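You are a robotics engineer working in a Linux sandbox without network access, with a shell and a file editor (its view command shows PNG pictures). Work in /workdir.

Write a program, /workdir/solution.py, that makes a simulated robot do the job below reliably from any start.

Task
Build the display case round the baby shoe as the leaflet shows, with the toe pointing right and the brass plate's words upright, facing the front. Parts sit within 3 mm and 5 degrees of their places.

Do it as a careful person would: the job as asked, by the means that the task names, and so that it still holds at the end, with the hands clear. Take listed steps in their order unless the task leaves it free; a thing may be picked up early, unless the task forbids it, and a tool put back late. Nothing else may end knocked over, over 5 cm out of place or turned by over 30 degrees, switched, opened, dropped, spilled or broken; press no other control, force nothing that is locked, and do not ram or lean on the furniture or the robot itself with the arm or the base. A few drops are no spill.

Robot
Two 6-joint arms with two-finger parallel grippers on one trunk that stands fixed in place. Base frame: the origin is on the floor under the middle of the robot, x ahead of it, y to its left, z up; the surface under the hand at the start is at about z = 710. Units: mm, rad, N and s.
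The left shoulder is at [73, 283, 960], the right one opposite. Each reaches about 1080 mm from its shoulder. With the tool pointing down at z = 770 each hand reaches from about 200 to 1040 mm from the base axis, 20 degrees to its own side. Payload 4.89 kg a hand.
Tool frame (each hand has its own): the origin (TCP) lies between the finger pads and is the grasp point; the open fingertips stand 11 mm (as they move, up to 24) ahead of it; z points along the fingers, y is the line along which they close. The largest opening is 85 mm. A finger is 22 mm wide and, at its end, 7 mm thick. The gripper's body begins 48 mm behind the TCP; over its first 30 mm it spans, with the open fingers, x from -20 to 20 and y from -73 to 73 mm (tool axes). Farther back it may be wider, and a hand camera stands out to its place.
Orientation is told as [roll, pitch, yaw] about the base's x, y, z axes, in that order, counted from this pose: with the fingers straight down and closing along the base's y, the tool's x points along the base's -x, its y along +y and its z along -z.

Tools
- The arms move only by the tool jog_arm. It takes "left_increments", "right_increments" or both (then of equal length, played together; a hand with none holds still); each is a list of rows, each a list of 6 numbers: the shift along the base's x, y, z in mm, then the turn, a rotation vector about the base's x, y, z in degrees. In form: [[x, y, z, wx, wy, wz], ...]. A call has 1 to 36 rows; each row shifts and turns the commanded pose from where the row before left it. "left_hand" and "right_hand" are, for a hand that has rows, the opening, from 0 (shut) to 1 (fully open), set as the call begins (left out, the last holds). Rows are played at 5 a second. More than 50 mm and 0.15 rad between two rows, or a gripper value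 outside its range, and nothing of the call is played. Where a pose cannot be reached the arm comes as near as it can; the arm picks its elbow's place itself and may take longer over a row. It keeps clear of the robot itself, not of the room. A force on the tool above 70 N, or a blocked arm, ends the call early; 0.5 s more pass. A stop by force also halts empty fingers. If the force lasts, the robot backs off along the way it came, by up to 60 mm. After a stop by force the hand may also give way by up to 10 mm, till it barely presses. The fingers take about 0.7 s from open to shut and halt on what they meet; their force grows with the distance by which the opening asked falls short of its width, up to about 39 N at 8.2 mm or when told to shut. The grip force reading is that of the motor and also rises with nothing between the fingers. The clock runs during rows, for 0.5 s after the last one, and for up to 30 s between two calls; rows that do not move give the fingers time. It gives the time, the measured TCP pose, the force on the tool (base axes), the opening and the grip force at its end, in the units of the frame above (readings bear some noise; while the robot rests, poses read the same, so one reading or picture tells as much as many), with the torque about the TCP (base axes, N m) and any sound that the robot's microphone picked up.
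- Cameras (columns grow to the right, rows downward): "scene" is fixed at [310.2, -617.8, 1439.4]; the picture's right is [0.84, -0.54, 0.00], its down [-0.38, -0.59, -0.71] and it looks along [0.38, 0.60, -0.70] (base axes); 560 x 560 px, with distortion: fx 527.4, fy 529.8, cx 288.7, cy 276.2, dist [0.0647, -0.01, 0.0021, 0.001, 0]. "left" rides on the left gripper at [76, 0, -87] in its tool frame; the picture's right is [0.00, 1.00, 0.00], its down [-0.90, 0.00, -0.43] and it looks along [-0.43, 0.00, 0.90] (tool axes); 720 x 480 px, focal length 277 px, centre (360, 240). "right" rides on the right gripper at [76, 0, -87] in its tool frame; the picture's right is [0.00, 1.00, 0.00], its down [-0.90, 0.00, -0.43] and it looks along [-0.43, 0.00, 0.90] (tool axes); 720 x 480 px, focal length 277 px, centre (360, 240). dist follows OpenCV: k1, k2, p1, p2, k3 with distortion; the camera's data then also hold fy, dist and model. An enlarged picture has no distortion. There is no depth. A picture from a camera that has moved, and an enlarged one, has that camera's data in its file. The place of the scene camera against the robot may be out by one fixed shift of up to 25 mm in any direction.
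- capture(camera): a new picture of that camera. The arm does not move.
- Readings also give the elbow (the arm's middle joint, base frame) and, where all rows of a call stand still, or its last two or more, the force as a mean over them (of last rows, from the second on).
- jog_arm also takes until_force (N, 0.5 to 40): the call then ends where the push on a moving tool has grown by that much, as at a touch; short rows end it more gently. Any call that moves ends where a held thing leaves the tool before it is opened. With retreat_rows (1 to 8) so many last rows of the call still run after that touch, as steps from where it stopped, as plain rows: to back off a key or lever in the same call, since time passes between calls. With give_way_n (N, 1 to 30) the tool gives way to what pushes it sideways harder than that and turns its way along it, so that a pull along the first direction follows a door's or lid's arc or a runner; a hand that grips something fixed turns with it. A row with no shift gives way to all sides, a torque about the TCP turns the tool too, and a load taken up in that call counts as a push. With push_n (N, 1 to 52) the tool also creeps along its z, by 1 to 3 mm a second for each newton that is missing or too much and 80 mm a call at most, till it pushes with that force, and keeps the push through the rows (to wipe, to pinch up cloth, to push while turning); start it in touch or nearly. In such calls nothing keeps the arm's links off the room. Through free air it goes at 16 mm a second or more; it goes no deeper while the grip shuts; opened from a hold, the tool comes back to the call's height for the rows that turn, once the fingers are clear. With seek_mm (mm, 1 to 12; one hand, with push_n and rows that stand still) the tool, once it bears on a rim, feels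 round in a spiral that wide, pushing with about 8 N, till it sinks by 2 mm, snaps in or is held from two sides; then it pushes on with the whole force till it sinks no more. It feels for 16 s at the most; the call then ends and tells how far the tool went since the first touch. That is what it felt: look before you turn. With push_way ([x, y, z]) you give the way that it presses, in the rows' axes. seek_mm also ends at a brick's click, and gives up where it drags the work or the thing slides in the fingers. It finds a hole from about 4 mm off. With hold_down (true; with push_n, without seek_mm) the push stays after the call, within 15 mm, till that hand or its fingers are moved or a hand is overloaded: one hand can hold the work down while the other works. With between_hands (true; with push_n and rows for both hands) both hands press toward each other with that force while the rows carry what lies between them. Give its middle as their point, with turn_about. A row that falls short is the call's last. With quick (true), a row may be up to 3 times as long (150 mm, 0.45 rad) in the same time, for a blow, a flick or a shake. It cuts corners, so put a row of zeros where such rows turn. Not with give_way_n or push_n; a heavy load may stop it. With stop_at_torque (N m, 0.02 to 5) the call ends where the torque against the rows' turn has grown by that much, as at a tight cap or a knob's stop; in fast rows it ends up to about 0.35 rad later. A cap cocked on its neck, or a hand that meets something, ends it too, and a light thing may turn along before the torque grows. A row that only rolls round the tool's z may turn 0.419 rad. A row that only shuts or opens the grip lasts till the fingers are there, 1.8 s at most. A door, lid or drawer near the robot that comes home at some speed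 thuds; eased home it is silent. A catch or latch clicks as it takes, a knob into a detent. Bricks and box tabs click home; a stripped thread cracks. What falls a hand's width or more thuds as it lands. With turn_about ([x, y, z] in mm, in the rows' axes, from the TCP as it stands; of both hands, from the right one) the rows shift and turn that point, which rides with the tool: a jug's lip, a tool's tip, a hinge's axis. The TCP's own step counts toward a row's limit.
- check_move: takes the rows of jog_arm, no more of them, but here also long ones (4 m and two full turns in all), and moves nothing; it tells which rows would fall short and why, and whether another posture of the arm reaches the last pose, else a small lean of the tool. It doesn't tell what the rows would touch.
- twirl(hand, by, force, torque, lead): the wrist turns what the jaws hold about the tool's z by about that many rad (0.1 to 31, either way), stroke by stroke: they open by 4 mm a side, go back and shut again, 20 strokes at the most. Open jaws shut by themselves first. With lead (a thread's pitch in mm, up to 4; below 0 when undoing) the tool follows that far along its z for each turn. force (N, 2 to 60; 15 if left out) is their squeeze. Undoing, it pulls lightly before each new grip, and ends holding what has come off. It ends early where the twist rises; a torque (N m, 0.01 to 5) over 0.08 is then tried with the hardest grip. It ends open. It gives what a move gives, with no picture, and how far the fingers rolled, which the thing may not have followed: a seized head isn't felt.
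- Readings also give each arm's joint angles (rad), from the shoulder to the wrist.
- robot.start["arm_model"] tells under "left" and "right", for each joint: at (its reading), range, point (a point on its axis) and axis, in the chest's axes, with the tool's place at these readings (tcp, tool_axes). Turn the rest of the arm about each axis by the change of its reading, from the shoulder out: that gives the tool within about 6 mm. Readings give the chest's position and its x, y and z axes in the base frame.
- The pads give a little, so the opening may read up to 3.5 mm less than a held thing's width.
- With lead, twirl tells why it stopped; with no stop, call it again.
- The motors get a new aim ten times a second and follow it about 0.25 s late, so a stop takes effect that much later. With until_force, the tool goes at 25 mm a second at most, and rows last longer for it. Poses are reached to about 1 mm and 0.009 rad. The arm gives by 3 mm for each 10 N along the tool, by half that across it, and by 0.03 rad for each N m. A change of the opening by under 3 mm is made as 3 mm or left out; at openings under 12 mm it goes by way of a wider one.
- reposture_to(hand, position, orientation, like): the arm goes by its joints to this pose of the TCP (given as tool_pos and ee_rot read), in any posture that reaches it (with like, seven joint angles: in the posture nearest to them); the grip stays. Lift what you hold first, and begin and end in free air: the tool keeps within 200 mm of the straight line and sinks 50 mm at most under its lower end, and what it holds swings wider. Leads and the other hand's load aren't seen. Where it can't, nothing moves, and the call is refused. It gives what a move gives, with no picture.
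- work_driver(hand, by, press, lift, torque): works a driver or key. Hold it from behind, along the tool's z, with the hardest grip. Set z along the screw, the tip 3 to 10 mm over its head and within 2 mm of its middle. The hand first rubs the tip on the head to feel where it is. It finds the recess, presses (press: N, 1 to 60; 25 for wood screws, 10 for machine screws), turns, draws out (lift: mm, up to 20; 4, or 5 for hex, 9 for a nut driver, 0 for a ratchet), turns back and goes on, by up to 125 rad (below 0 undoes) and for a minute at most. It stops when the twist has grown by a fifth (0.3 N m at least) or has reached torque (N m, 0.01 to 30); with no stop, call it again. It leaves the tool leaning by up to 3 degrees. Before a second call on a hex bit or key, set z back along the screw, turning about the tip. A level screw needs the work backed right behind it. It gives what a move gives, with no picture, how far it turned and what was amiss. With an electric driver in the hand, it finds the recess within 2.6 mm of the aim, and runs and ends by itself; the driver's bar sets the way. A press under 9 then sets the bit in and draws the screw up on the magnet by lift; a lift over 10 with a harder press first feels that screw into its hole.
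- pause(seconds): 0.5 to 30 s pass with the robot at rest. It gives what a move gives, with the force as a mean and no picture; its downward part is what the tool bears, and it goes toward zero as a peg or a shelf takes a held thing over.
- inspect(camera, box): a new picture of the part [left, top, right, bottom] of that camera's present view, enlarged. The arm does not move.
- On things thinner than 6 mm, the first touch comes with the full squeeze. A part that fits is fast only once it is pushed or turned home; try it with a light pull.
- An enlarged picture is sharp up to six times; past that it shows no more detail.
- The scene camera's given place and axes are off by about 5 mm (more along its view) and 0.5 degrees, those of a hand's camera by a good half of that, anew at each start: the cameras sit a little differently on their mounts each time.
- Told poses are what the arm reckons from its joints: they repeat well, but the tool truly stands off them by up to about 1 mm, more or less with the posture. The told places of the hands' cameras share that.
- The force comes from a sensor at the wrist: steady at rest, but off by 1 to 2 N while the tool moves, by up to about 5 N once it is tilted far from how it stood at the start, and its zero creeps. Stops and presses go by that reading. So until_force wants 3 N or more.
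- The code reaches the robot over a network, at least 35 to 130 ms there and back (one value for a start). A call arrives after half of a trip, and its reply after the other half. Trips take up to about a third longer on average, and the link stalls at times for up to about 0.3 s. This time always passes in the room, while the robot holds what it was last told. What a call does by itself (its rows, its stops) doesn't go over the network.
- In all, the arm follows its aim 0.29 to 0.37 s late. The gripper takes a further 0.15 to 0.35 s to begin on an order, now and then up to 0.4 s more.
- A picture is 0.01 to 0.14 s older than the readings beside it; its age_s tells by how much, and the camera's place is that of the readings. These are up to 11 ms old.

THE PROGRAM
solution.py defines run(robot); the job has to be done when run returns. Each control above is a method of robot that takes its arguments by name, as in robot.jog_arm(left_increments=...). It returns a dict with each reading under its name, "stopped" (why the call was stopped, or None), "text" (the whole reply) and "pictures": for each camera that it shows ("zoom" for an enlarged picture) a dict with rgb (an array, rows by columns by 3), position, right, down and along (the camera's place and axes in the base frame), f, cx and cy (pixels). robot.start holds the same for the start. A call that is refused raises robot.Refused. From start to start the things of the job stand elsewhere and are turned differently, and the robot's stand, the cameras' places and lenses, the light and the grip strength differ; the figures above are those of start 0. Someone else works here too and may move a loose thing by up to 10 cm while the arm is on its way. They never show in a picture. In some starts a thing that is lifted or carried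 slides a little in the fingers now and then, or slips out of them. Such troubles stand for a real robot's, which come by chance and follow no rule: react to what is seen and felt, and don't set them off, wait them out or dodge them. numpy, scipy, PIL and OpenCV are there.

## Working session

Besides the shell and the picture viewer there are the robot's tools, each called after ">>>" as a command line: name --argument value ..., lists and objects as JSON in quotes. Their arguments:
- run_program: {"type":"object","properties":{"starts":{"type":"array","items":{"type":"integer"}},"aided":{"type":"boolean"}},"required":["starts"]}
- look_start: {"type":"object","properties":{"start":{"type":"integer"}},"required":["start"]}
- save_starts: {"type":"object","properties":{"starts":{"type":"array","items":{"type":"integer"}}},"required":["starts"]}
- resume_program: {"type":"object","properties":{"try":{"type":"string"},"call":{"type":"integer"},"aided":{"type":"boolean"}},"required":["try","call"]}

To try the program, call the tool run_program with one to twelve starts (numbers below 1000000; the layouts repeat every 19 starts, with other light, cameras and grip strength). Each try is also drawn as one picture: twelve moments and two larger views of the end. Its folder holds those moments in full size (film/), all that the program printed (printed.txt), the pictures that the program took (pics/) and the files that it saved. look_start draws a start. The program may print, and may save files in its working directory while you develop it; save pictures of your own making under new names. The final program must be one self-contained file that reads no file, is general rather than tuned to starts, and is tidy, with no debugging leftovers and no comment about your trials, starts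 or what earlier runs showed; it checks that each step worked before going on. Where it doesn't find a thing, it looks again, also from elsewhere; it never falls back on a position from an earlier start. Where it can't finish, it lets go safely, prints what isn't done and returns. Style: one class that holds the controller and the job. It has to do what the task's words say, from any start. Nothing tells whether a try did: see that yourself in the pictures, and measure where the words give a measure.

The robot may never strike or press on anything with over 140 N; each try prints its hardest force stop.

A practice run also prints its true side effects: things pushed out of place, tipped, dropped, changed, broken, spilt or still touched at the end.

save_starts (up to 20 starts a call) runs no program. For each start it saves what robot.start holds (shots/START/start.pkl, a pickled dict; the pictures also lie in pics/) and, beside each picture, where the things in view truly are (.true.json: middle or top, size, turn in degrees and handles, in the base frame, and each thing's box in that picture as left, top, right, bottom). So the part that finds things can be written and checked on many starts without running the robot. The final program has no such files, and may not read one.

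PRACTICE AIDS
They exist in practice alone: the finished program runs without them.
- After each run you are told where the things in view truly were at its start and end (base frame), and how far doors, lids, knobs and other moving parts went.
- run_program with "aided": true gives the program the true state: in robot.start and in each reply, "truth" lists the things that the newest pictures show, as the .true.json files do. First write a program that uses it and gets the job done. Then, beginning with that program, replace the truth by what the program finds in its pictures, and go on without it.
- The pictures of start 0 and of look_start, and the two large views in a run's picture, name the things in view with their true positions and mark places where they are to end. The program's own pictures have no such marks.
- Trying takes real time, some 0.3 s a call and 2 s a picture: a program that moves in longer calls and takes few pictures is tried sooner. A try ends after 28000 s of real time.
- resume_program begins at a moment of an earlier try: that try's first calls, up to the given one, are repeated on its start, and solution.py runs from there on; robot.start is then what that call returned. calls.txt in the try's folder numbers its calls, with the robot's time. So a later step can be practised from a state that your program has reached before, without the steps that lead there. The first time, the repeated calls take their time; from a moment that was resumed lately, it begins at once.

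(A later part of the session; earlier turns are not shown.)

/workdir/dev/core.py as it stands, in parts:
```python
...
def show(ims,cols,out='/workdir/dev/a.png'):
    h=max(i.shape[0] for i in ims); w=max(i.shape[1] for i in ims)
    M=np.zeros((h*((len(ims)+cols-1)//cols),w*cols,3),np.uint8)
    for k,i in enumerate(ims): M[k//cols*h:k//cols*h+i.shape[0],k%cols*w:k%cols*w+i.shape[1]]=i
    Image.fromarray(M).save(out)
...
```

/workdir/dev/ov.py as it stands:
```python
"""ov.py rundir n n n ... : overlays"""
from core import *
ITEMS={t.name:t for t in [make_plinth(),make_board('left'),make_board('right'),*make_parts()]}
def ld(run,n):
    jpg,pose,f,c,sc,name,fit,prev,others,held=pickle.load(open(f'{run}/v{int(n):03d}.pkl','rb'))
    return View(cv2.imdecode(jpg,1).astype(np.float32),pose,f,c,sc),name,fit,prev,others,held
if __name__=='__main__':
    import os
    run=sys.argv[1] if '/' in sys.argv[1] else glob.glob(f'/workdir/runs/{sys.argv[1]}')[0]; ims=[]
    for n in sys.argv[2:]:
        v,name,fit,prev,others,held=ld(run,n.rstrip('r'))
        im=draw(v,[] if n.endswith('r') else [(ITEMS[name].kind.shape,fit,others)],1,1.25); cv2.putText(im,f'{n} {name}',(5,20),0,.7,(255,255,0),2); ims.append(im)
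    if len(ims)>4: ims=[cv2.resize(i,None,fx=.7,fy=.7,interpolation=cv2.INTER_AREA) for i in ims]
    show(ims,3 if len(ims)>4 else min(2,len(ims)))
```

```bash
cd /workdir/dev; python ov.py 021_start115 125r 126r 127 129r; cp a.png b.png;  python ov.py 021_start118 141 141r 135 136; cat ../src/30_vision.py
```

```text
# ---------------------------------------------------------------- vision

def project(view, points):
    """Pixel indices and depths of points given in the view's frame of reference."""
    local = apply(inv(view.pose), points)
    depth = np.maximum(local[..., 2], 1e-3)
    return view.centre + view.f * local[..., :2] / depth[..., None], depth


def lookup(image, pixels):
    flat = pixels.reshape(pixels.shape[0], -1, 2).astype(np.float32)
    values = cv2.remap(image, flat, None, cv2.INTER_LINEAR, borderMode=cv2.BORDER_REPLICATE)
    return values.reshape(pixels.shape[:-1] + image.shape[2:])


def hidden(eye, points, pose, solids, margin):
    """Which points lie behind the boxes (grown by the margin) as seen from the eye."""
    if not len(solids):
        return np.zeros(len(points), bool)
    eye = apply(inv(pose), eye)
    rays = apply(inv(pose), points) - eye
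    rays = np.where(np.abs(rays) < 1e-9, 1e-9, rays)[:, None]
    a, b = (solids[:, 0] - margin - eye) / rays, (solids[:, 1] + margin - eye) / rays
    enter, leave = np.minimum(a, b).max(2), np.maximum(a, b).min(2)
    return ((enter < leave) & (enter < 1) & (leave > 0)).any(1)


def exposed(eye, shape, pose, points=None):
    """Which of the shape's edge points (or other points of it) the shape itself leaves in sight."""
    if points is not None:
        return ~hidden(eye, apply(pose, points), pose, shape.solids, -0.99 * SKIN)
    facing = ((apply(inv(pose), eye) - shape.points) * shape.faces).sum(1) >= 0
    return facing & exposed(eye, shape, pose, shape.points)


def visible(view, shape, pose, others=(), points=None):
    """Which of the shape's edge points (or other points of it) the view shows."""
    eye = view.pose[:3, 3]
    seen = exposed(eye, shape, pose, points)
    points = apply(pose, shape.points if points is None else points)
    pixels, depth = project(view, points)
    seen &= (depth > 15) & ((pixels > 6) & (pixels < np.array(view.image.shape[1::-1]) - 7)).all(1)
    for other_pose, solids in [*view.screens, *others]:
        seen[seen] = ~hidden(eye, points[seen], other_pose, solids, 0.4)
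    return seen


def changed(pose, pivot, delta):
    """The pose after a small change in the axes of a pivot that rides with it."""
    return pose @ pivot @ nudge(delta) @ inv(pivot)


def edge_profiles(view, shape, pose, pivot, seen, reach):
    """Edge strength across each visible edge point, in half pixels out to the reach,
    and how far each point moves across its edge for a small change of the pose about the pivot."""
    local, ways = shape.points[seen], shape.ways[seen]
    pixels, _ = project(view, apply(pose, local))
    along = project(view, apply(pose, local + 0.5 * ways))[0] - pixels
    along /= np.maximum(norm(along, axis=1, keepdims=True), 1e-9)
    across = along[:, ::-1] * [-1, 1]
    steps = np.array([0.1, 0.1, 0.1, 1e-3, 1e-3, 1e-3])
    slopes = np.stack([((project(view, apply(changed(pose, pivot, d), local))[0] - pixels) * across).sum(1)
                       for d in np.diag(steps)], 1) / steps
    offsets = np.arange(-2 * reach - 2, 2 * reach + 3) / 2
    line = pixels[:, None] + offsets[:, None] * across[:, None]
    colours = np.mean([lookup(view.image, line + k * along[:, None]) for k in (-3, -1.5, 0, 1.5, 3)], 0)
    light = uniform_filter1d(colours.mean(2), 17, axis=1)[:, 2:-2] + 25
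    return norm(colours[:, 4:] - colours[:, :-4], axis=2) / light, slopes


def sweep(views, shape, pose, pivot, spans, others=()):
    """The pose on a grid of small changes, spans = {axis: (half range, step)}, with the most edge."""
    axes = list(spans)
    ticks = [np.arange(-round(half / step), round(half / step) + 1) * step for half, step in spans.values()]
    trials = np.zeros((np.prod([len(t) for t in ticks]), 6))
    trials[:, axes] = np.stack(np.meshgrid(*ticks, indexing="ij"), -1).reshape(len(trials), -1)
    score = np.zeros(len(trials))
    for view in views:
        seen = visible(view, shape, pose, others)
        if seen.sum() < 8:
            continue
        seen[np.flatnonzero(seen)[np.random.default_rng(0).permutation(seen.sum())[300:]]] = False
        _, slopes = edge_profiles(view, shape, pose, pivot, seen, 1)
        reach = int(min((np.abs(slopes[:, axes]) @ [half for half, _ in spans.values()]).max(), 400)) + 2
        strength, _ = edge_profiles(view, shape, pose, pivot, seen, reach)
        coarse = np.median(norm(slopes[:, axes] * [step for _, step in spans.values()], axis=1))
        strength = gaussian_filter1d(strength / (strength + 0.12), max(0.5, 0.6 * coarse), axis=1)
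        rows = np.arange(len(strength))
        for k in range(0, len(trials), 4000):
            cells = np.rint(2 * (trials[k:k + 4000] @ slopes.T + reach)).astype(int)
            score[k:k + 4000] += strength[rows, np.clip(cells, 0, 4 * reach)].sum(1)
    strayed = ((trials[:, axes] / [half for half, _ in spans.values()]) ** 2).mean(1)
    return changed(pose, pivot, trials[np.argmax(score * (1 - 0.03 * strayed))])


def refine(views, shape, pose, pivot, sigmas, others=(), prior=None, gates=(4, 3, 2, 1.5, 1.2, 1.2)):
    """Pull the shape's edges onto the pictures' edges. The sigmas (mm and rad, in the pivot's axes)
    tell how far the pose may stray from the prior. Gives the pose and the share of edges found."""
    prior = pose if prior is None else prior
    stiffness = np.diag(1 / np.maximum(sigmas, 1e-6) ** 2)
    support, count = 0.0, 0
    for gate in gates:
        normal, pull = stiffness.copy(), -stiffness @ delta_of(inv(prior @ pivot) @ pose @ pivot)
        hits, count = 0, 0
        for view in views:
            seen = visible(view, shape, pose, others)
            if not seen.any():
                continue
            reach = int(2 * gate) + 2
            strength, slopes = edge_profiles(view, shape, pose, pivot, seen, reach)
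            left, mid, right = strength[:, :-2], strength[:, 1:-1], strength[:, 2:]
            bend = np.minimum(left - 2 * mid + right, -1e-9)
            offsets = (np.arange(1, 4 * reach) + np.clip(0.5 * (left - right) / bend, -0.5, 0.5)) / 2 - reach
            merit = ((mid >= left) & (mid > right)) * mid ** 2 / (mid ** 2 + 0.08 ** 2)
            merit = merit * np.exp(-0.5 * (offsets / gate) ** 2)
            best = np.arange(len(merit)), merit.argmax(1)
            weight, miss = merit[best] ** 2, offsets[best]
            normal += slopes.T * weight @ slopes
            pull += slopes.T * weight @ miss
            hits += (merit[best] > 0.25).sum()
            count += len(miss)
        pose = changed(pose, pivot, np.linalg.solve(normal, pull))
        support = hits / max(count, 1)
    return Fit(pose, support, count)


def colour_match(colours, colour):
    logs = np.log(colours + 8)
    return np.exp(-0.5 * (((logs[..., :2] - logs[..., 1:] - colour) / (0.1 + 0.15 * norm(colour, axis=-1, keepdims=True))) ** 2).sum(-1))


def paint_match(view, shape, pose, others=()):
    """How well the view shows the shape's colours, from 0 to 1."""
    shown = shape.spots[visible(view, shape, pose, others, shape.spots[:, :3])]
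    if not len(shown):
        return 0.5
    return colour_match(lookup(view.image, project(view, apply(pose, shown[:, :3]))[0]), shown[:, 3:]).mean()


def search(view, shape, centre, reach, postures, count=5, step=2.0):
    """The likeliest poses of a shape within reach of the centre. Each posture gives a turn and a height;
    the picture is redrawn as seen from above at each height and the shape's edges and colours slid over it."""
    cells = int(reach / step)
    rim = int(norm(shape.points, axis=1).max() / step) + 2
    ticks = np.arange(-cells - rim, cells + rim + 1) * step
    xs, ys = np.meshgrid(centre[0] + ticks, centre[1] + ticks, indexing="ij")
    eye = view.pose[:3, 3]
    image = cv2.GaussianBlur(view.image, (0, 0), 0.3 * step * view.f / norm(eye - [*centre[:2], TABLE_HEIGHT]))
    outline = np.ones(image.shape[:2], np.float32)
    outline[[0, -1]] = outline[:, [0, -1]] = 0
    for pose, solids in view.screens:
        for box in solids:
            corners, depths = project(view, apply(pose, list(product(*box.T))))
            if depths.max() > 15:
                cv2.fillConvexPoly(outline, cv2.convexHull(np.clip(corners, -5000, 5000).astype(np.int32)), 0)

    @cache
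    def layer(height):
        pixels = project(view, np.dstack([xs, ys, np.full_like(xs, height)]))[0]
        colours = lookup(image, pixels)
        dx, dy = np.gradient(np.log(colours + 25), axis=(0, 1))
        return colours, lookup(outline, pixels), (dx * dx).sum(2), (dx * dy).sum(2), (dy * dy).sum(2)

    @cache
    def feature(height, kind):
        colours, clear, xx, xy, yy = layer(height)
        if isinstance(kind, tuple):
            return (colour_match(colours, np.array(kind)) * clear).astype(np.float32)
        heading = np.arctan2(ys - eye[1], xs - eye[0]) if kind == "upright" else kind * np.pi / 12
        nx, ny = -np.sin(heading), np.cos(heading)
        across = np.maximum(nx * nx * xx + 2 * nx * ny * xy + ny * ny * yy, 0)
        edge = np.sqrt(across) * (across / (xx + yy + 1e-9)) ** 2
        edge = cv2.dilate((clear * edge / (edge + 0.06)).astype(np.float32), np.ones((2, 2)))
        return edge - 0.5 * cv2.blur(edge, (11, 11))

    best, chosen = np.full((2 * cells + 1,) * 2, -1, np.float32), np.zeros((2 * cells + 1,) * 2, int)
    for index, posture in enumerate(postures):
        pose = shifted(posture, [*centre[:2], 0])
        seen = np.flatnonzero(exposed(eye, shape, pose))
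        seen = seen[::len(seen) // 150 + 1]
        ways = shape.ways[seen] @ posture[:3, :3].T
        kinds = ["upright" if abs(z) > 0.8 else round(np.arctan2(y, x) * 12 / np.pi) % 12 for x, y, z in ways]
        shown = shape.spots[exposed(eye, shape, pose, shape.spots[:, :3])]
        score = np.zeros_like(best)
        for points, keys, weight in ((shape.points[seen], kinds, 1.0), (shown[:, :3], map(tuple, shown[:, 3:]), 0.5)):
            for (x, y, z), key in zip(apply(posture, points), keys):
                row, column = rim + round(x / step), rim + round(y / step)
                window = feature(4 * round(z / 4), key)[row:row + len(best), column:column + len(best)]
                cv2.scaleAdd(window, weight / len(points), score, score)
        chosen[score > best] = index
        best = np.maximum(best, score)
    poses = []
    for _ in range(count):
        row, column = np.unravel_index(best.argmax(), best.shape)
        poses.append(shifted(postures[chosen[row, column]], [xs[row + rim, 0], ys[0, column + rim], 0]))
        best[max(row - 4, 0):row + 5, max(column - 4, 0):column + 5] = -1
    return poses
```

View /workdir/dev/b.png

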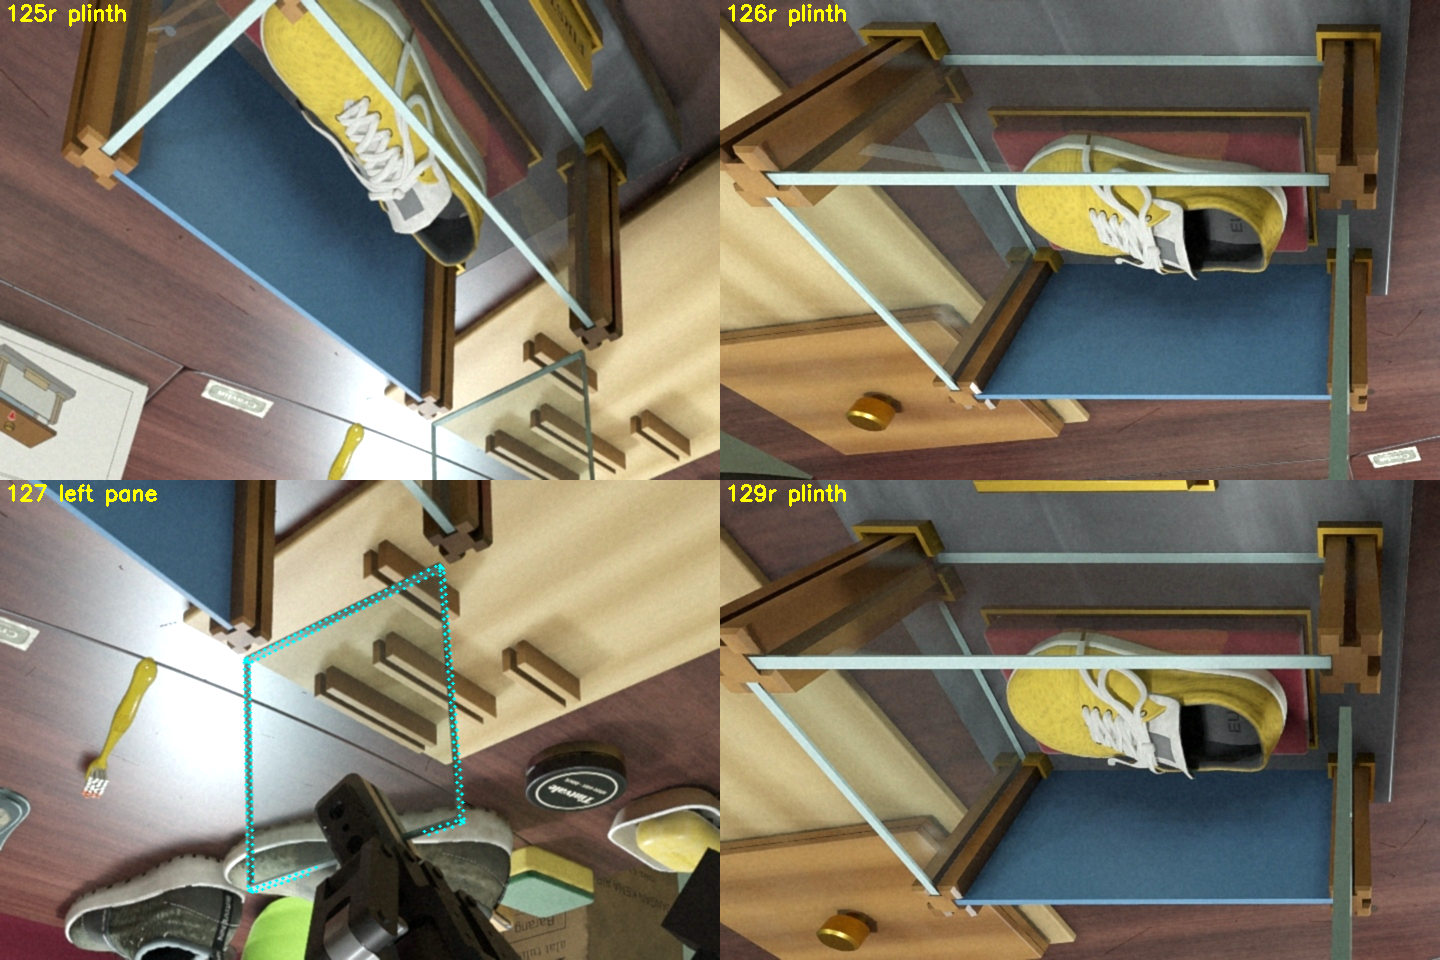

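View /workdir/dev/a.png

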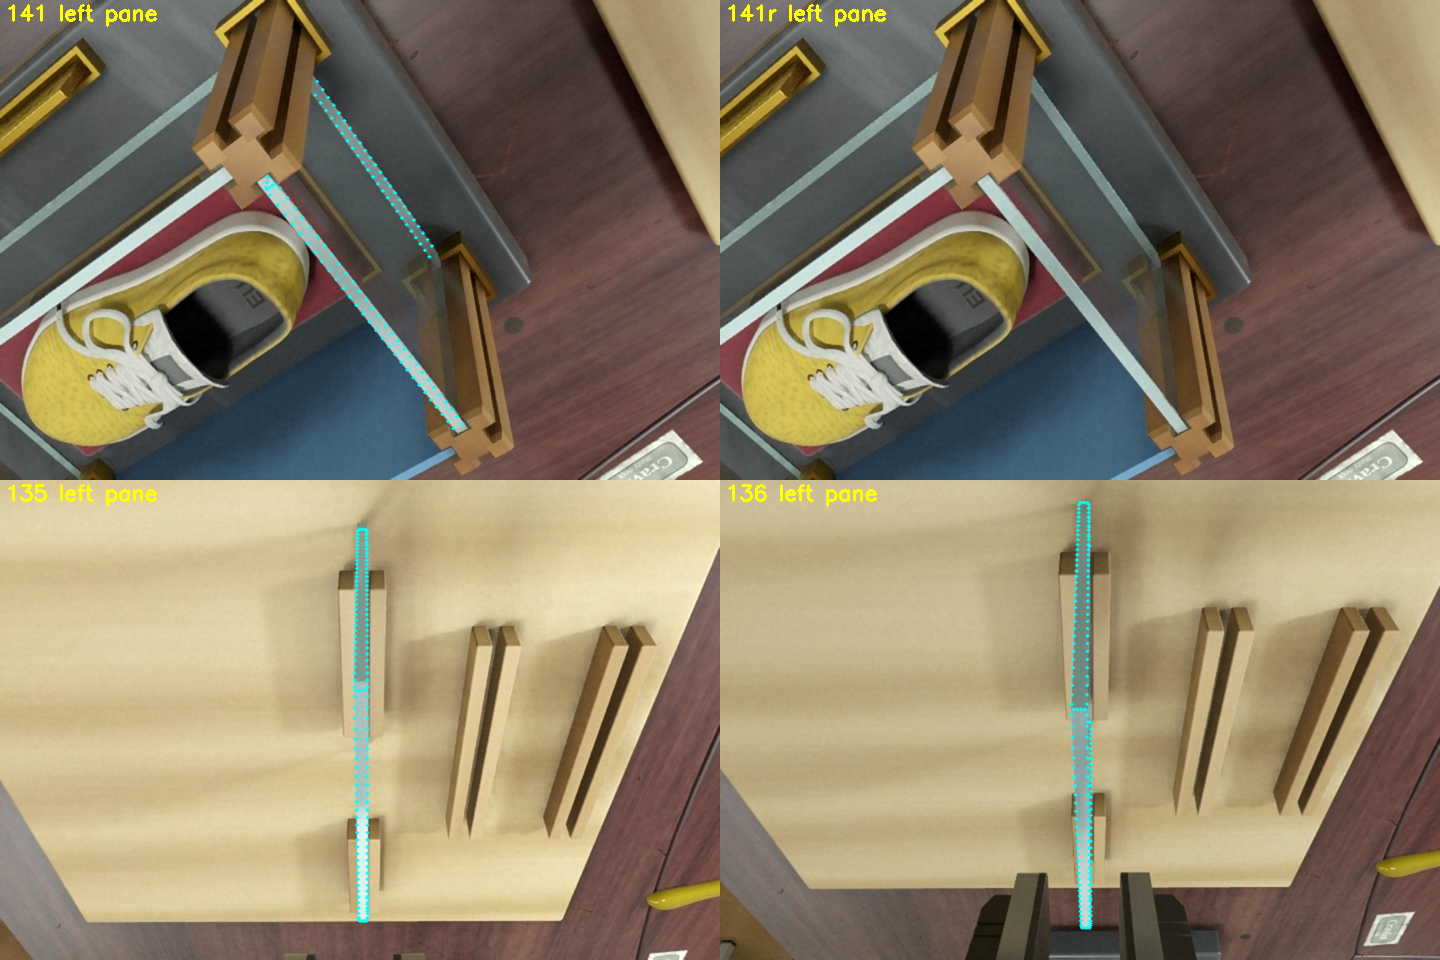

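```bash
cd /workdir/dev; python - <<'E'
from ov import *
run='/workdir/runs/021_start115'
ims=[]
for n,box in ((127,(150,80,250,160)),(127,(320,0,420,80)),(125,(30,90,130,170)),(125,(290,280,390,360))):
    v=ld(run,n)[0]; x0,y0,x1,y1=box
    ims.append(cv2.resize(v.image[y0:y1,x0:x1].astype(np.uint8),None,fx=5,fy=5,interpolation=cv2.INTER_CUBIC))
show(ims,2)
E
grep -n "back left post" -A0 ../runs/021_start115/log.txt | head -30 | cut -c1-170; grep -n "locate back left post" -A14 ../runs/021_start115/log.txt | grep -v " c[0-9]* t=" | head -40 | cut -c1-150; cat ../src/35_locate.py; grep -n "def post_shape" -A22 ../src/20_shapes.py
```

```text
29:  #21 ok  back left post s=0.97 n=317 p=0.89 [786.3 296.6 718.4 | y6.1 t0.1] [ 0.1  0.   0.3 -0.   0.3  0.1]
--
133:> install back left post c153
--
135:  #57 ok  back left post s=0.98 n=244 p=0.71 [786.0 296.6 718.3 | y6.2 t0.3] [-0.3 -0.  -0.  -0.   0.1  0.1]
--
137:  #58 ok  back left post s=0.99 n=242 p=0.56 [786.0 296.5 718.3 | y6.1 t0.3] [ 0.  -0.1 -0.   0.   0.  -0.2]
--
143:! install: the way of the back left post was cut short
144:!! c163 the way of the back left post was cut short
--
148:> find back left post c167
149:> locate back left post c167
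--
172:  #64 ok  back left post s=0.91 n=300 p=0.66 [803.3 244.8 727.4 | y85.9 t78.5] [ 0.6  0.3 -0.2 -0.   0.  -0. ]
--
186:> rescue back left post c216
187:> plan_rescue back left post c216
--
199:> find back left post c229
200:> locate back left post c229
--
227:> install back left post c268
--
229:  #81 ok  back left post s=0.95 n=244 p=0.76 [782.3 -196.5 720.8 | y66.2 t0.3] [-0.6 -1.1  0.5 -0.1  0.2 -0.1]
--
231:  #82 ok  back left post s=0.98 n=242 p=0.57 [782.4 -196.4 720.7 | y66.4 t0.2] [ 0.1 -0.  -0.1 -0.  -0.   0.2]
--
238:  #84 ok  back left post s=0.99 n=202 p=0.33 [846.4 139.2 762.8 | y-3.3 t0.9] [ 1.  -0.5 -0.1  0.6  0.3  0.1]
--
149:> locate back left post c167
151-  round #59 6 views c180
152-   hone s=0.955 n=1814 p=0.66 [803.5 244.5 726.9 | y83.9 t78.4]
153-   hone s=0.953 n=1814 p=0.66 [803.5 244.5 726.9 | y-8.3 t78.4]
154-   hone s=0.955 n=1814 p=0.66 [803.5 244.5 726.9 | y83.9 t78.4]
155-   hone s=0.955 n=1814 p=0.66 [803.5 244.5 726.9 | y171.7 t78.4]
156-   hone s=0.954 n=1814 p=0.66 [803.5 244.5 726.9 | y171.7 t78.4]
157-   hone s=0.744 n=1814 p=0.52 [787.7 138.3 749.0 | y171.6 t101.6]
158-   hone s=0.947 n=1801 p=0.65 [789.2 147.6 746.9 | y-96.3 t101.5]
159-   hone s=0.954 n=1814 p=0.66 [803.5 244.5 726.9 | y84.0 t78.4]
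161-  round #60 6 views c193
162-   hone s=0.930 n=1735 p=0.67 [803.5 244.5 726.9 | y85.9 t78.5]
163-   hone s=0.911 n=1720 p=0.67 [789.2 147.6 746.8 | y85.9 t101.5]
--
200:> locate back left post c229
202-  round #76 6 views c243
203-   hone s=0.948 n=1833 p=0.80 [781.5 -195.2 820.5 | y-24.1 t179.9]
204-   hone s=0.946 n=1906 p=0.80 [781.6 -195.3 720.7 | y-114.1 t0.0]
205-   hone s=0.948 n=1833 p=0.80 [781.5 -195.2 820.5 | y155.9 t179.9]
206-   hone s=0.947 n=1833 p=0.80 [781.5 -195.2 820.5 | y-114.1 t179.9]
207-   hone s=0.946 n=1906 p=0.80 [781.6 -195.3 720.7 | y65.9 t0.0]
208-   hone s=0.716 n=1912 p=0.77 [781.7 -195.2 704.6 | y66.3 t0.2]
209-   hone s=0.948 n=1833 p=0.80 [781.5 -195.2 820.5 | y155.9 t179.9]
210-   hone s=0.667 n=1682 p=0.76 [784.3 -192.2 814.0 | y-1.3 t179.7]
211-   hone s=0.946 n=1906 p=0.80 [781.6 -195.3 720.7 | y-24.1 t0.0]
213-  round #77 6 views c256
214-   hone s=0.816 n=1822 p=0.82 [781.9 -195.7 820.1 | y-23.8 t179.8]


def edges_in_space(views, points):
    """For each point, how well the views agree that an edge runs through it, and the way that edge runs.
    An edge in a picture spans a plane with the eye; the planes of a real edge meet in one line."""
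    upper = np.triu_indices(3)
    total = np.zeros((*points.shape[:-1], 6), np.float32)
    for view in views:
        down, right = np.gradient(np.log(view.image + 25), axis=(0, 1))
        rows, columns = np.indices(view.image.shape[:2])[..., None]
        normals = np.stack([right, down, -(right * (columns - view.centre[0]) + down * (rows - view.centre[1])) / view.f], -1)
        normals = (normals @ view.pose[:3, :3].T).astype(np.float32)
        planes = cv2.GaussianBlur((normals[..., upper[0]] * normals[..., upper[1]]).sum(2), (0, 0), 1.0)
        planes /= planes[..., [0, 3, 5]].sum(2, keepdims=True) + 0.05 ** 2
        planes[[0, -1]] = planes[:, [0, -1]] = 0
        pixels = project(view, points)[0]
        total += np.concatenate([lookup(half, pixels) for half in np.dsplit(planes, 2)], -1)
    likely = total[..., [0, 3, 5]].sum(-1) > 1.8
    tensors = np.zeros((likely.sum(), 3, 3))
    tensors[:, *upper] = total[likely]
    values, vectors = np.linalg.eigh(tensors, "U")
    strength, ways = np.zeros(points.shape[:-1]), np.zeros(points.shape, np.float32)
    strength[likely], ways[likely] = values @ [-6, 1, 1], vectors[:, :, 0]
    return strength, ways


def hunt(views, shape, centre, reach, taken, count=8, step=2.0):
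    """The likeliest poses of a shape that may lie any way round, within reach of the centre. Edges of the
    shape are laid on edges found in space, outside the boxes that are taken, and the best tries are honed."""
    ticks = np.arange(-reach, reach, step)
    points = np.stack(np.meshgrid(centre[0] + ticks, centre[1] + ticks, TABLE_HEIGHT + np.arange(2, 200, step), indexing="ij"), -1)
    strength, ways = edges_in_space(views, points)
    found = (strength > 0.52 * len(views)) & (strength > 0.9 * maximum_filter(strength, 3))
    found[found] = ~inside(points[found], taken, 1.8)
    if not found.any():
        return []
    distance, nearest = distance_transform_edt(~found, step, return_indices=True)
    field = ways[tuple(nearest)] * np.exp(-distance / 24)[..., None].astype(np.float32)
    field[[0, -1]] = field[:, [0, -1]] = field[:, :, -1] = 0
    chance = np.random.default_rng(0)
    some = chance.permutation(len(shape.points))[:64]

    def edge_rate(spins, places):
        cells = (shape.points[some] @ spins.mT + places[:, None] - points[0, 0, 0]) / step
        near = field[tuple(np.clip(np.rint(cells).astype(int), 0, np.array(found.shape) - 1).transpose(2, 0, 1))]
        return ((near * (shape.ways[some] @ spins.mT)).sum(2) ** 6).mean(1) * (cells[..., 2].min(1) > -5)

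    def rate(spins, places):
        painted = shape.spots[:, :3] @ spins.mT + places[:, None]
        paint = [colour_match(lookup(view.image, project(view, painted)[0]), shape.spots[:, 3:]) for view in views]
        return edge_rate(spins, places) * (0.5 + np.mean(paint, (0, 2)))

    def along(directions):
        across = np.cross(directions, chance.normal(size=directions.shape))
        across /= norm(across, axis=1, keepdims=True)
        return np.stack([directions, across, np.cross(directions, across)], 2)

    tries = []
    for _ in range(40):
        ours, theirs = chance.integers(len(shape.points), size=10000), chance.integers(found.sum(), size=10000)
        spins = along(ways[found][theirs] * chance.choice([-1, 1], (10000, 1))) @ along(shape.ways[ours]).mT
        places = points[found][theirs] - (spins @ shape.points[ours, :, None])[..., 0]
        good = np.argsort(edge_rate(spins, places))[-400:]
        tries += [(spins[k], places[k]) for k in good[np.argsort(rate(spins[good], places[good]))[-20:]]]
    spins, places = map(np.array, zip(*tries))
    middle = shape.points.mean(0)
    radius = norm(shape.points - middle, axis=1).max()
    rates = rate(spins, places)
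    for size in np.linspace(3, 0.7, 100):
        new_spins = Rotation.from_rotvec(chance.normal(0, 1.5 * size / radius, places.shape)).as_matrix() @ spins
        new_places = places + (spins - new_spins) @ middle + chance.normal(0, size, places.shape)
        new_rates = rate(new_spins, new_places)
        better = new_rates > rates
        spins[better], places[better], rates[better] = new_spins[better], new_places[better], new_rates[better]
    poses = []
    while len(poses) < count and rates.max() > 0:
        best = rates.argmax()
        poses.append(np.r_[np.c_[spins[best], places[best]], [[0, 0, 0, 1]]])
        middles = places + spins @ middle
        same = np.abs(np.einsum("nij,ij->nj", spins, spins[best])).min(1) > 0.97
        rates[same & (norm(middles - middles[best], axis=1) < 8)] = 0
    return poses


def hone(views, shape, pose, others=()):
    """Fits a shape that may be a few mm and degrees off in any way."""
    pivot = frame(shape.points.mean(0))
    arms = np.abs(apply(inv(pivot), shape.points)).max(0)
    spins = 3 / np.sqrt((arms ** 2).sum() - arms ** 2)
    fit = Fit(pose, 0.0, 0)
    for _ in range(2):
        for axis in np.argsort(arms):
            spans = {other + 3: (spins[other], spins[other] / 6) for other in range(3) if other != axis}
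            pose = sweep(views, shape, pose, pivot, {axis: (6, 0.5), **spans}, others)
        new = refine(views, shape, pose, pivot, np.r_[4, 4, 4, spins], others)
        fit, pose = max(fit, new, key=lambda f: f.support), new.pose
    return fit



def lettering(views, shape, pose, others=()):
    """How strongly the band where the plate's words belong is marked: over 1 for words, 1 if no view shows it."""
    band = np.array([(-1.6, y, z) for z in (19.5, 21, 22.5) for y in np.arange(-27, 27, 0.4)])
    marks = []
    for view in views:
        eye, seen = apply(inv(pose), view.pose[:3, 3]), visible(view, shape, pose, others, band)
        if seen.mean() > 0.5 and eye[0] < -0.3 * norm(eye):
            light = lookup(view.image, project(view, apply(pose, band[seen]))[0]).sum(1) + 10
            marks.append(np.std(light / uniform_filter1d(light, 15)) / 0.12)
    return np.median(marks) if marks else 1.0
70:def post_shape():
71-    """A square post with bevelled ends and a groove in each side; the grooves flare out at the top."""
72-    core, groove, mouth, crown, half, bevel = 5.03, 1.83, 3.03, 8.03, 9.0, 2.0
73-    edges, solids = [], [solid(core, core, 0, POST_HEIGHT)]
74-    for sx, sy in rectangle(1, 1):
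75-        def rib(low, high):
76-            return [(sx * x, sy * y) for x, y in ((core, low), (high, low), (high, high), (low, high), (low, core))]
77-        for low, end, shoulder in ((groove, 0, bevel), (mouth, POST_HEIGHT, POST_HEIGHT - bevel)):
78-            edges += path_edges([(sx * core, 0), *rib(low, crown), (0, sy * core)], end, False)
79-            edges += path_edges(rib(groove, half)[1:4], shoulder, False)
80-            edges += [((*a, shoulder), (*b, end)) for a, b in zip(rib(groove, half)[1:4], rib(low, crown)[1:4])]
81-        edges += uprights(rib(groove, half)[1:4], bevel, POST_HEIGHT - bevel)
82-        for low, high, z0, z1 in ((groove, crown, 0, bevel), (groove, half, bevel, POST_HEIGHT - bevel),
83-                                  (mouth, crown, 0, POST_HEIGHT)):
84-            solids.append(solid((high - low) / 2, (high - low) / 2, z0, z1, sx * (high + low) / 2, sy * (high + low) / 2))
85-    paint = spots(WALNUT, (-9.1, 9.1), (-5.5, 5.5), (20, 50, 80)) + spots(WALNUT, (-5.5, 5.5), (-9.1, 9.1), (20, 50, 80))
86-    return make_shape(edges, solids, 4.0, 1.5, paint + spots(WALNUT, (-3, 3), (-3, 3), (0, POST_HEIGHT)))
87-
88-
89-def shoe_shape(squash=1.0):
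90-    """The sole, the rim of the opening and the tongue with its label; the toe points along -y.
91-    The sole shows only on the side that faces the eye. A grip squashes the shoe across its width."""
92-    welt = smooth_path([(0.3, -59.5), (16.3, -53.3), (24.5, -38.4), (23.5, -20.6), (15.7, 1.9), (15.1, 23.8),
```

View /workdir/dev/a.png

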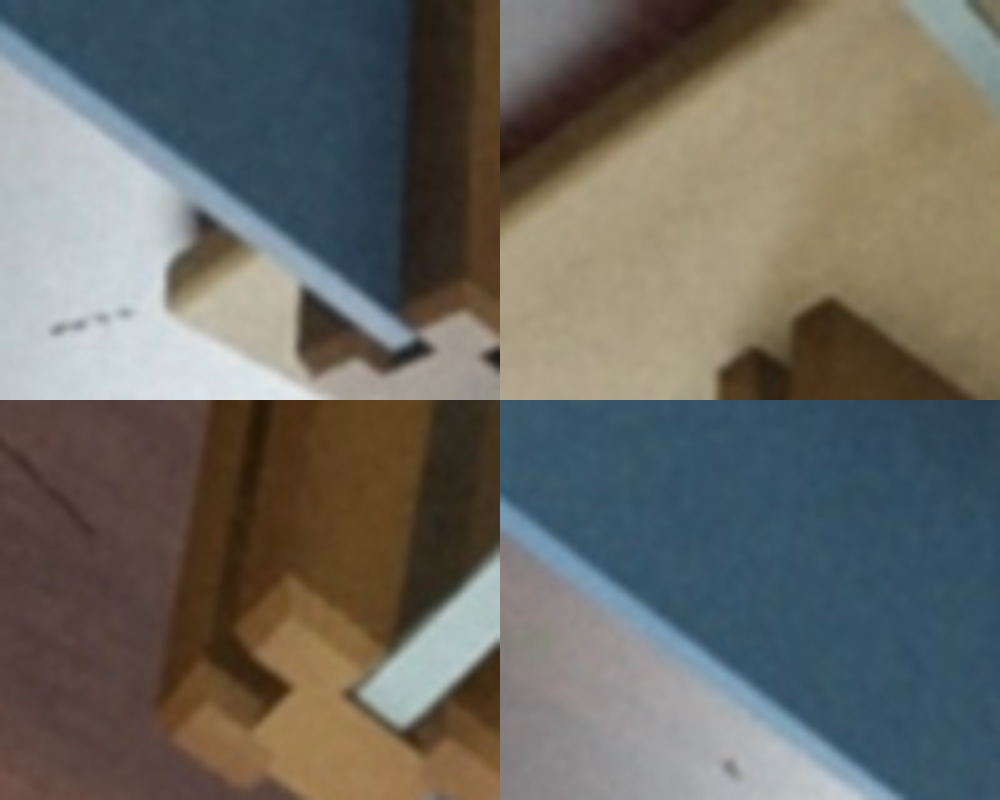

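```bash
cd /workdir/dev; python - <<'E'
from ov import *
run='/workdir/runs/021_start115'
ims=[]
for n,(x,y) in ((127,(240,160)),(127,(458,65)),(125,(430,405)),(125,(597,335)),(126,(625,190)),(126,(630,390))):
    v=ld(run,n)[0]
    ims.append(cv2.resize(v.image[y-40:y+40,x-45:x+45].astype(np.uint8),None,fx=5,fy=5,interpolation=cv2.INTER_CUBIC))
show(ims,3)
E
sed -n 214,218p ../runs/021_start115/log.txt; grep -n "< check\|< insert\|< calib" ../runs/021_start115/log.txt | head -40; cat ../runs/021_start115/printed.txt | head -30 | cut -c1-400
```

```text
   hone s=0.816 n=1822 p=0.82 [781.9 -195.7 820.1 | y-23.8 t179.8]
   hone s=0.833 n=1901 p=0.82 [781.6 -195.6 720.3 | y-23.7 t0.1]
< locate True [781.6 -195.6 720.3 | y-23.7 t0.1] fitted=False
> pull_plinth c256
    c259 t=526 l d=[0. 0. 0.] at [734.6 56.8 890.7 | y-93.6 t0.4] F [0.2, -0.6, 0.0] w 25.2 left_hand=0.31 
12:< calibrate [-0.79  0.3  -8.01 -0.13  0.17 -0.68] [913.2 44.3 736.8 | y-3.1 t0.0]
25:< calibrate [ 2.63 -0.32 -3.46  0.08  0.44 -0.06] [914.0 44.2 734.3 | y-3.8 t0.0]
61:< insert True [-0.13 -0.16 -0.64]
66:< check felt pad [-0.65  0.12  0.43 -0.08 -0.12 -0.34]
83:< insert True [ 0.36 -0.02 -0.56]
88:< check brass plate [ 0.16 -0.22 -0.94 -0.02 -0.    0.4 ]
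105:< insert True [-0.28 -0.    1.06]
110:< check baby shoe [-1.79 -1.07  0.07  0.02  0.02 -2.97]
127:< insert True [-0.03  0.2  -0.28]
132:< check back right post [-0.1   0.03  0.07 -0.    0.04  0.09]
244:< insert True [-0.52 -0.18 -0.18]
249:< check back left post [-0.45 -0.09  0.21 -0.02 -0.04  0.69]
265:< insert True [ 0.26  0.39 -0.9 ]
270:< check front right post [-0.03  0.08  0.24  0.05  0.04  0.05]
286:< insert True [-0.23  0.36 -0.19]
291:< check front left post [-0.18  0.5   0.35  0.03 -0.02  0.18]
313:< insert True [-0.43 -0.56  0.26]
318:< check long pane [-0.34  0.2   0.83 -0.   -0.17  0.16]
341:< insert True [-0.   -0.14 -0.55]
346:< check back panel [-0.27 -0.02 -0.   -0.   -0.    0.03]
369:< insert True [ 0.2  -0.34 -0.37]
374:< check right pane [-0.51  0.    0.46  0.   -0.04 -0.28]
394:< insert False [-0.36 -0.19 98.93]
411:< insert False [-0.33 -0.17 99.01]
431:< insert False [ 0.54 -0.35  7.94]
447:< insert False [-1.74  0.3  98.66]
534:< insert False [-1.28  1.04 98.93]
549:< insert False [-0.96  0.69 98.24]
566:< insert False [ 0.26  0.55 18.38]
580:< insert False [-2.52  0.42 20.98]
991:< insert True [ 0.04  0.68 -0.25]
996:< check back right post [ 0.04  0.28 -0.42  0.1   0.04  0.16]
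1014:< insert False [ 0.03 -0.37  7.95]
1021:< insert False [-0.36  0.21  7.19]
1029:< insert False [-0.54  0.26  7.77]
1036:< insert True [ 0.11  0.44 -0.25]
1041:< check front right post [-0.09  0.2   0.15  0.09  0.09  0.67]
1063:< insert True [ 0.28 -0.23 -0.23]
1068:< check front left post [ 0.08 -0.19  0.39  0.02 -0.   -0.01]
1091:< insert True [ 0.34 -0.56  0.23]
```

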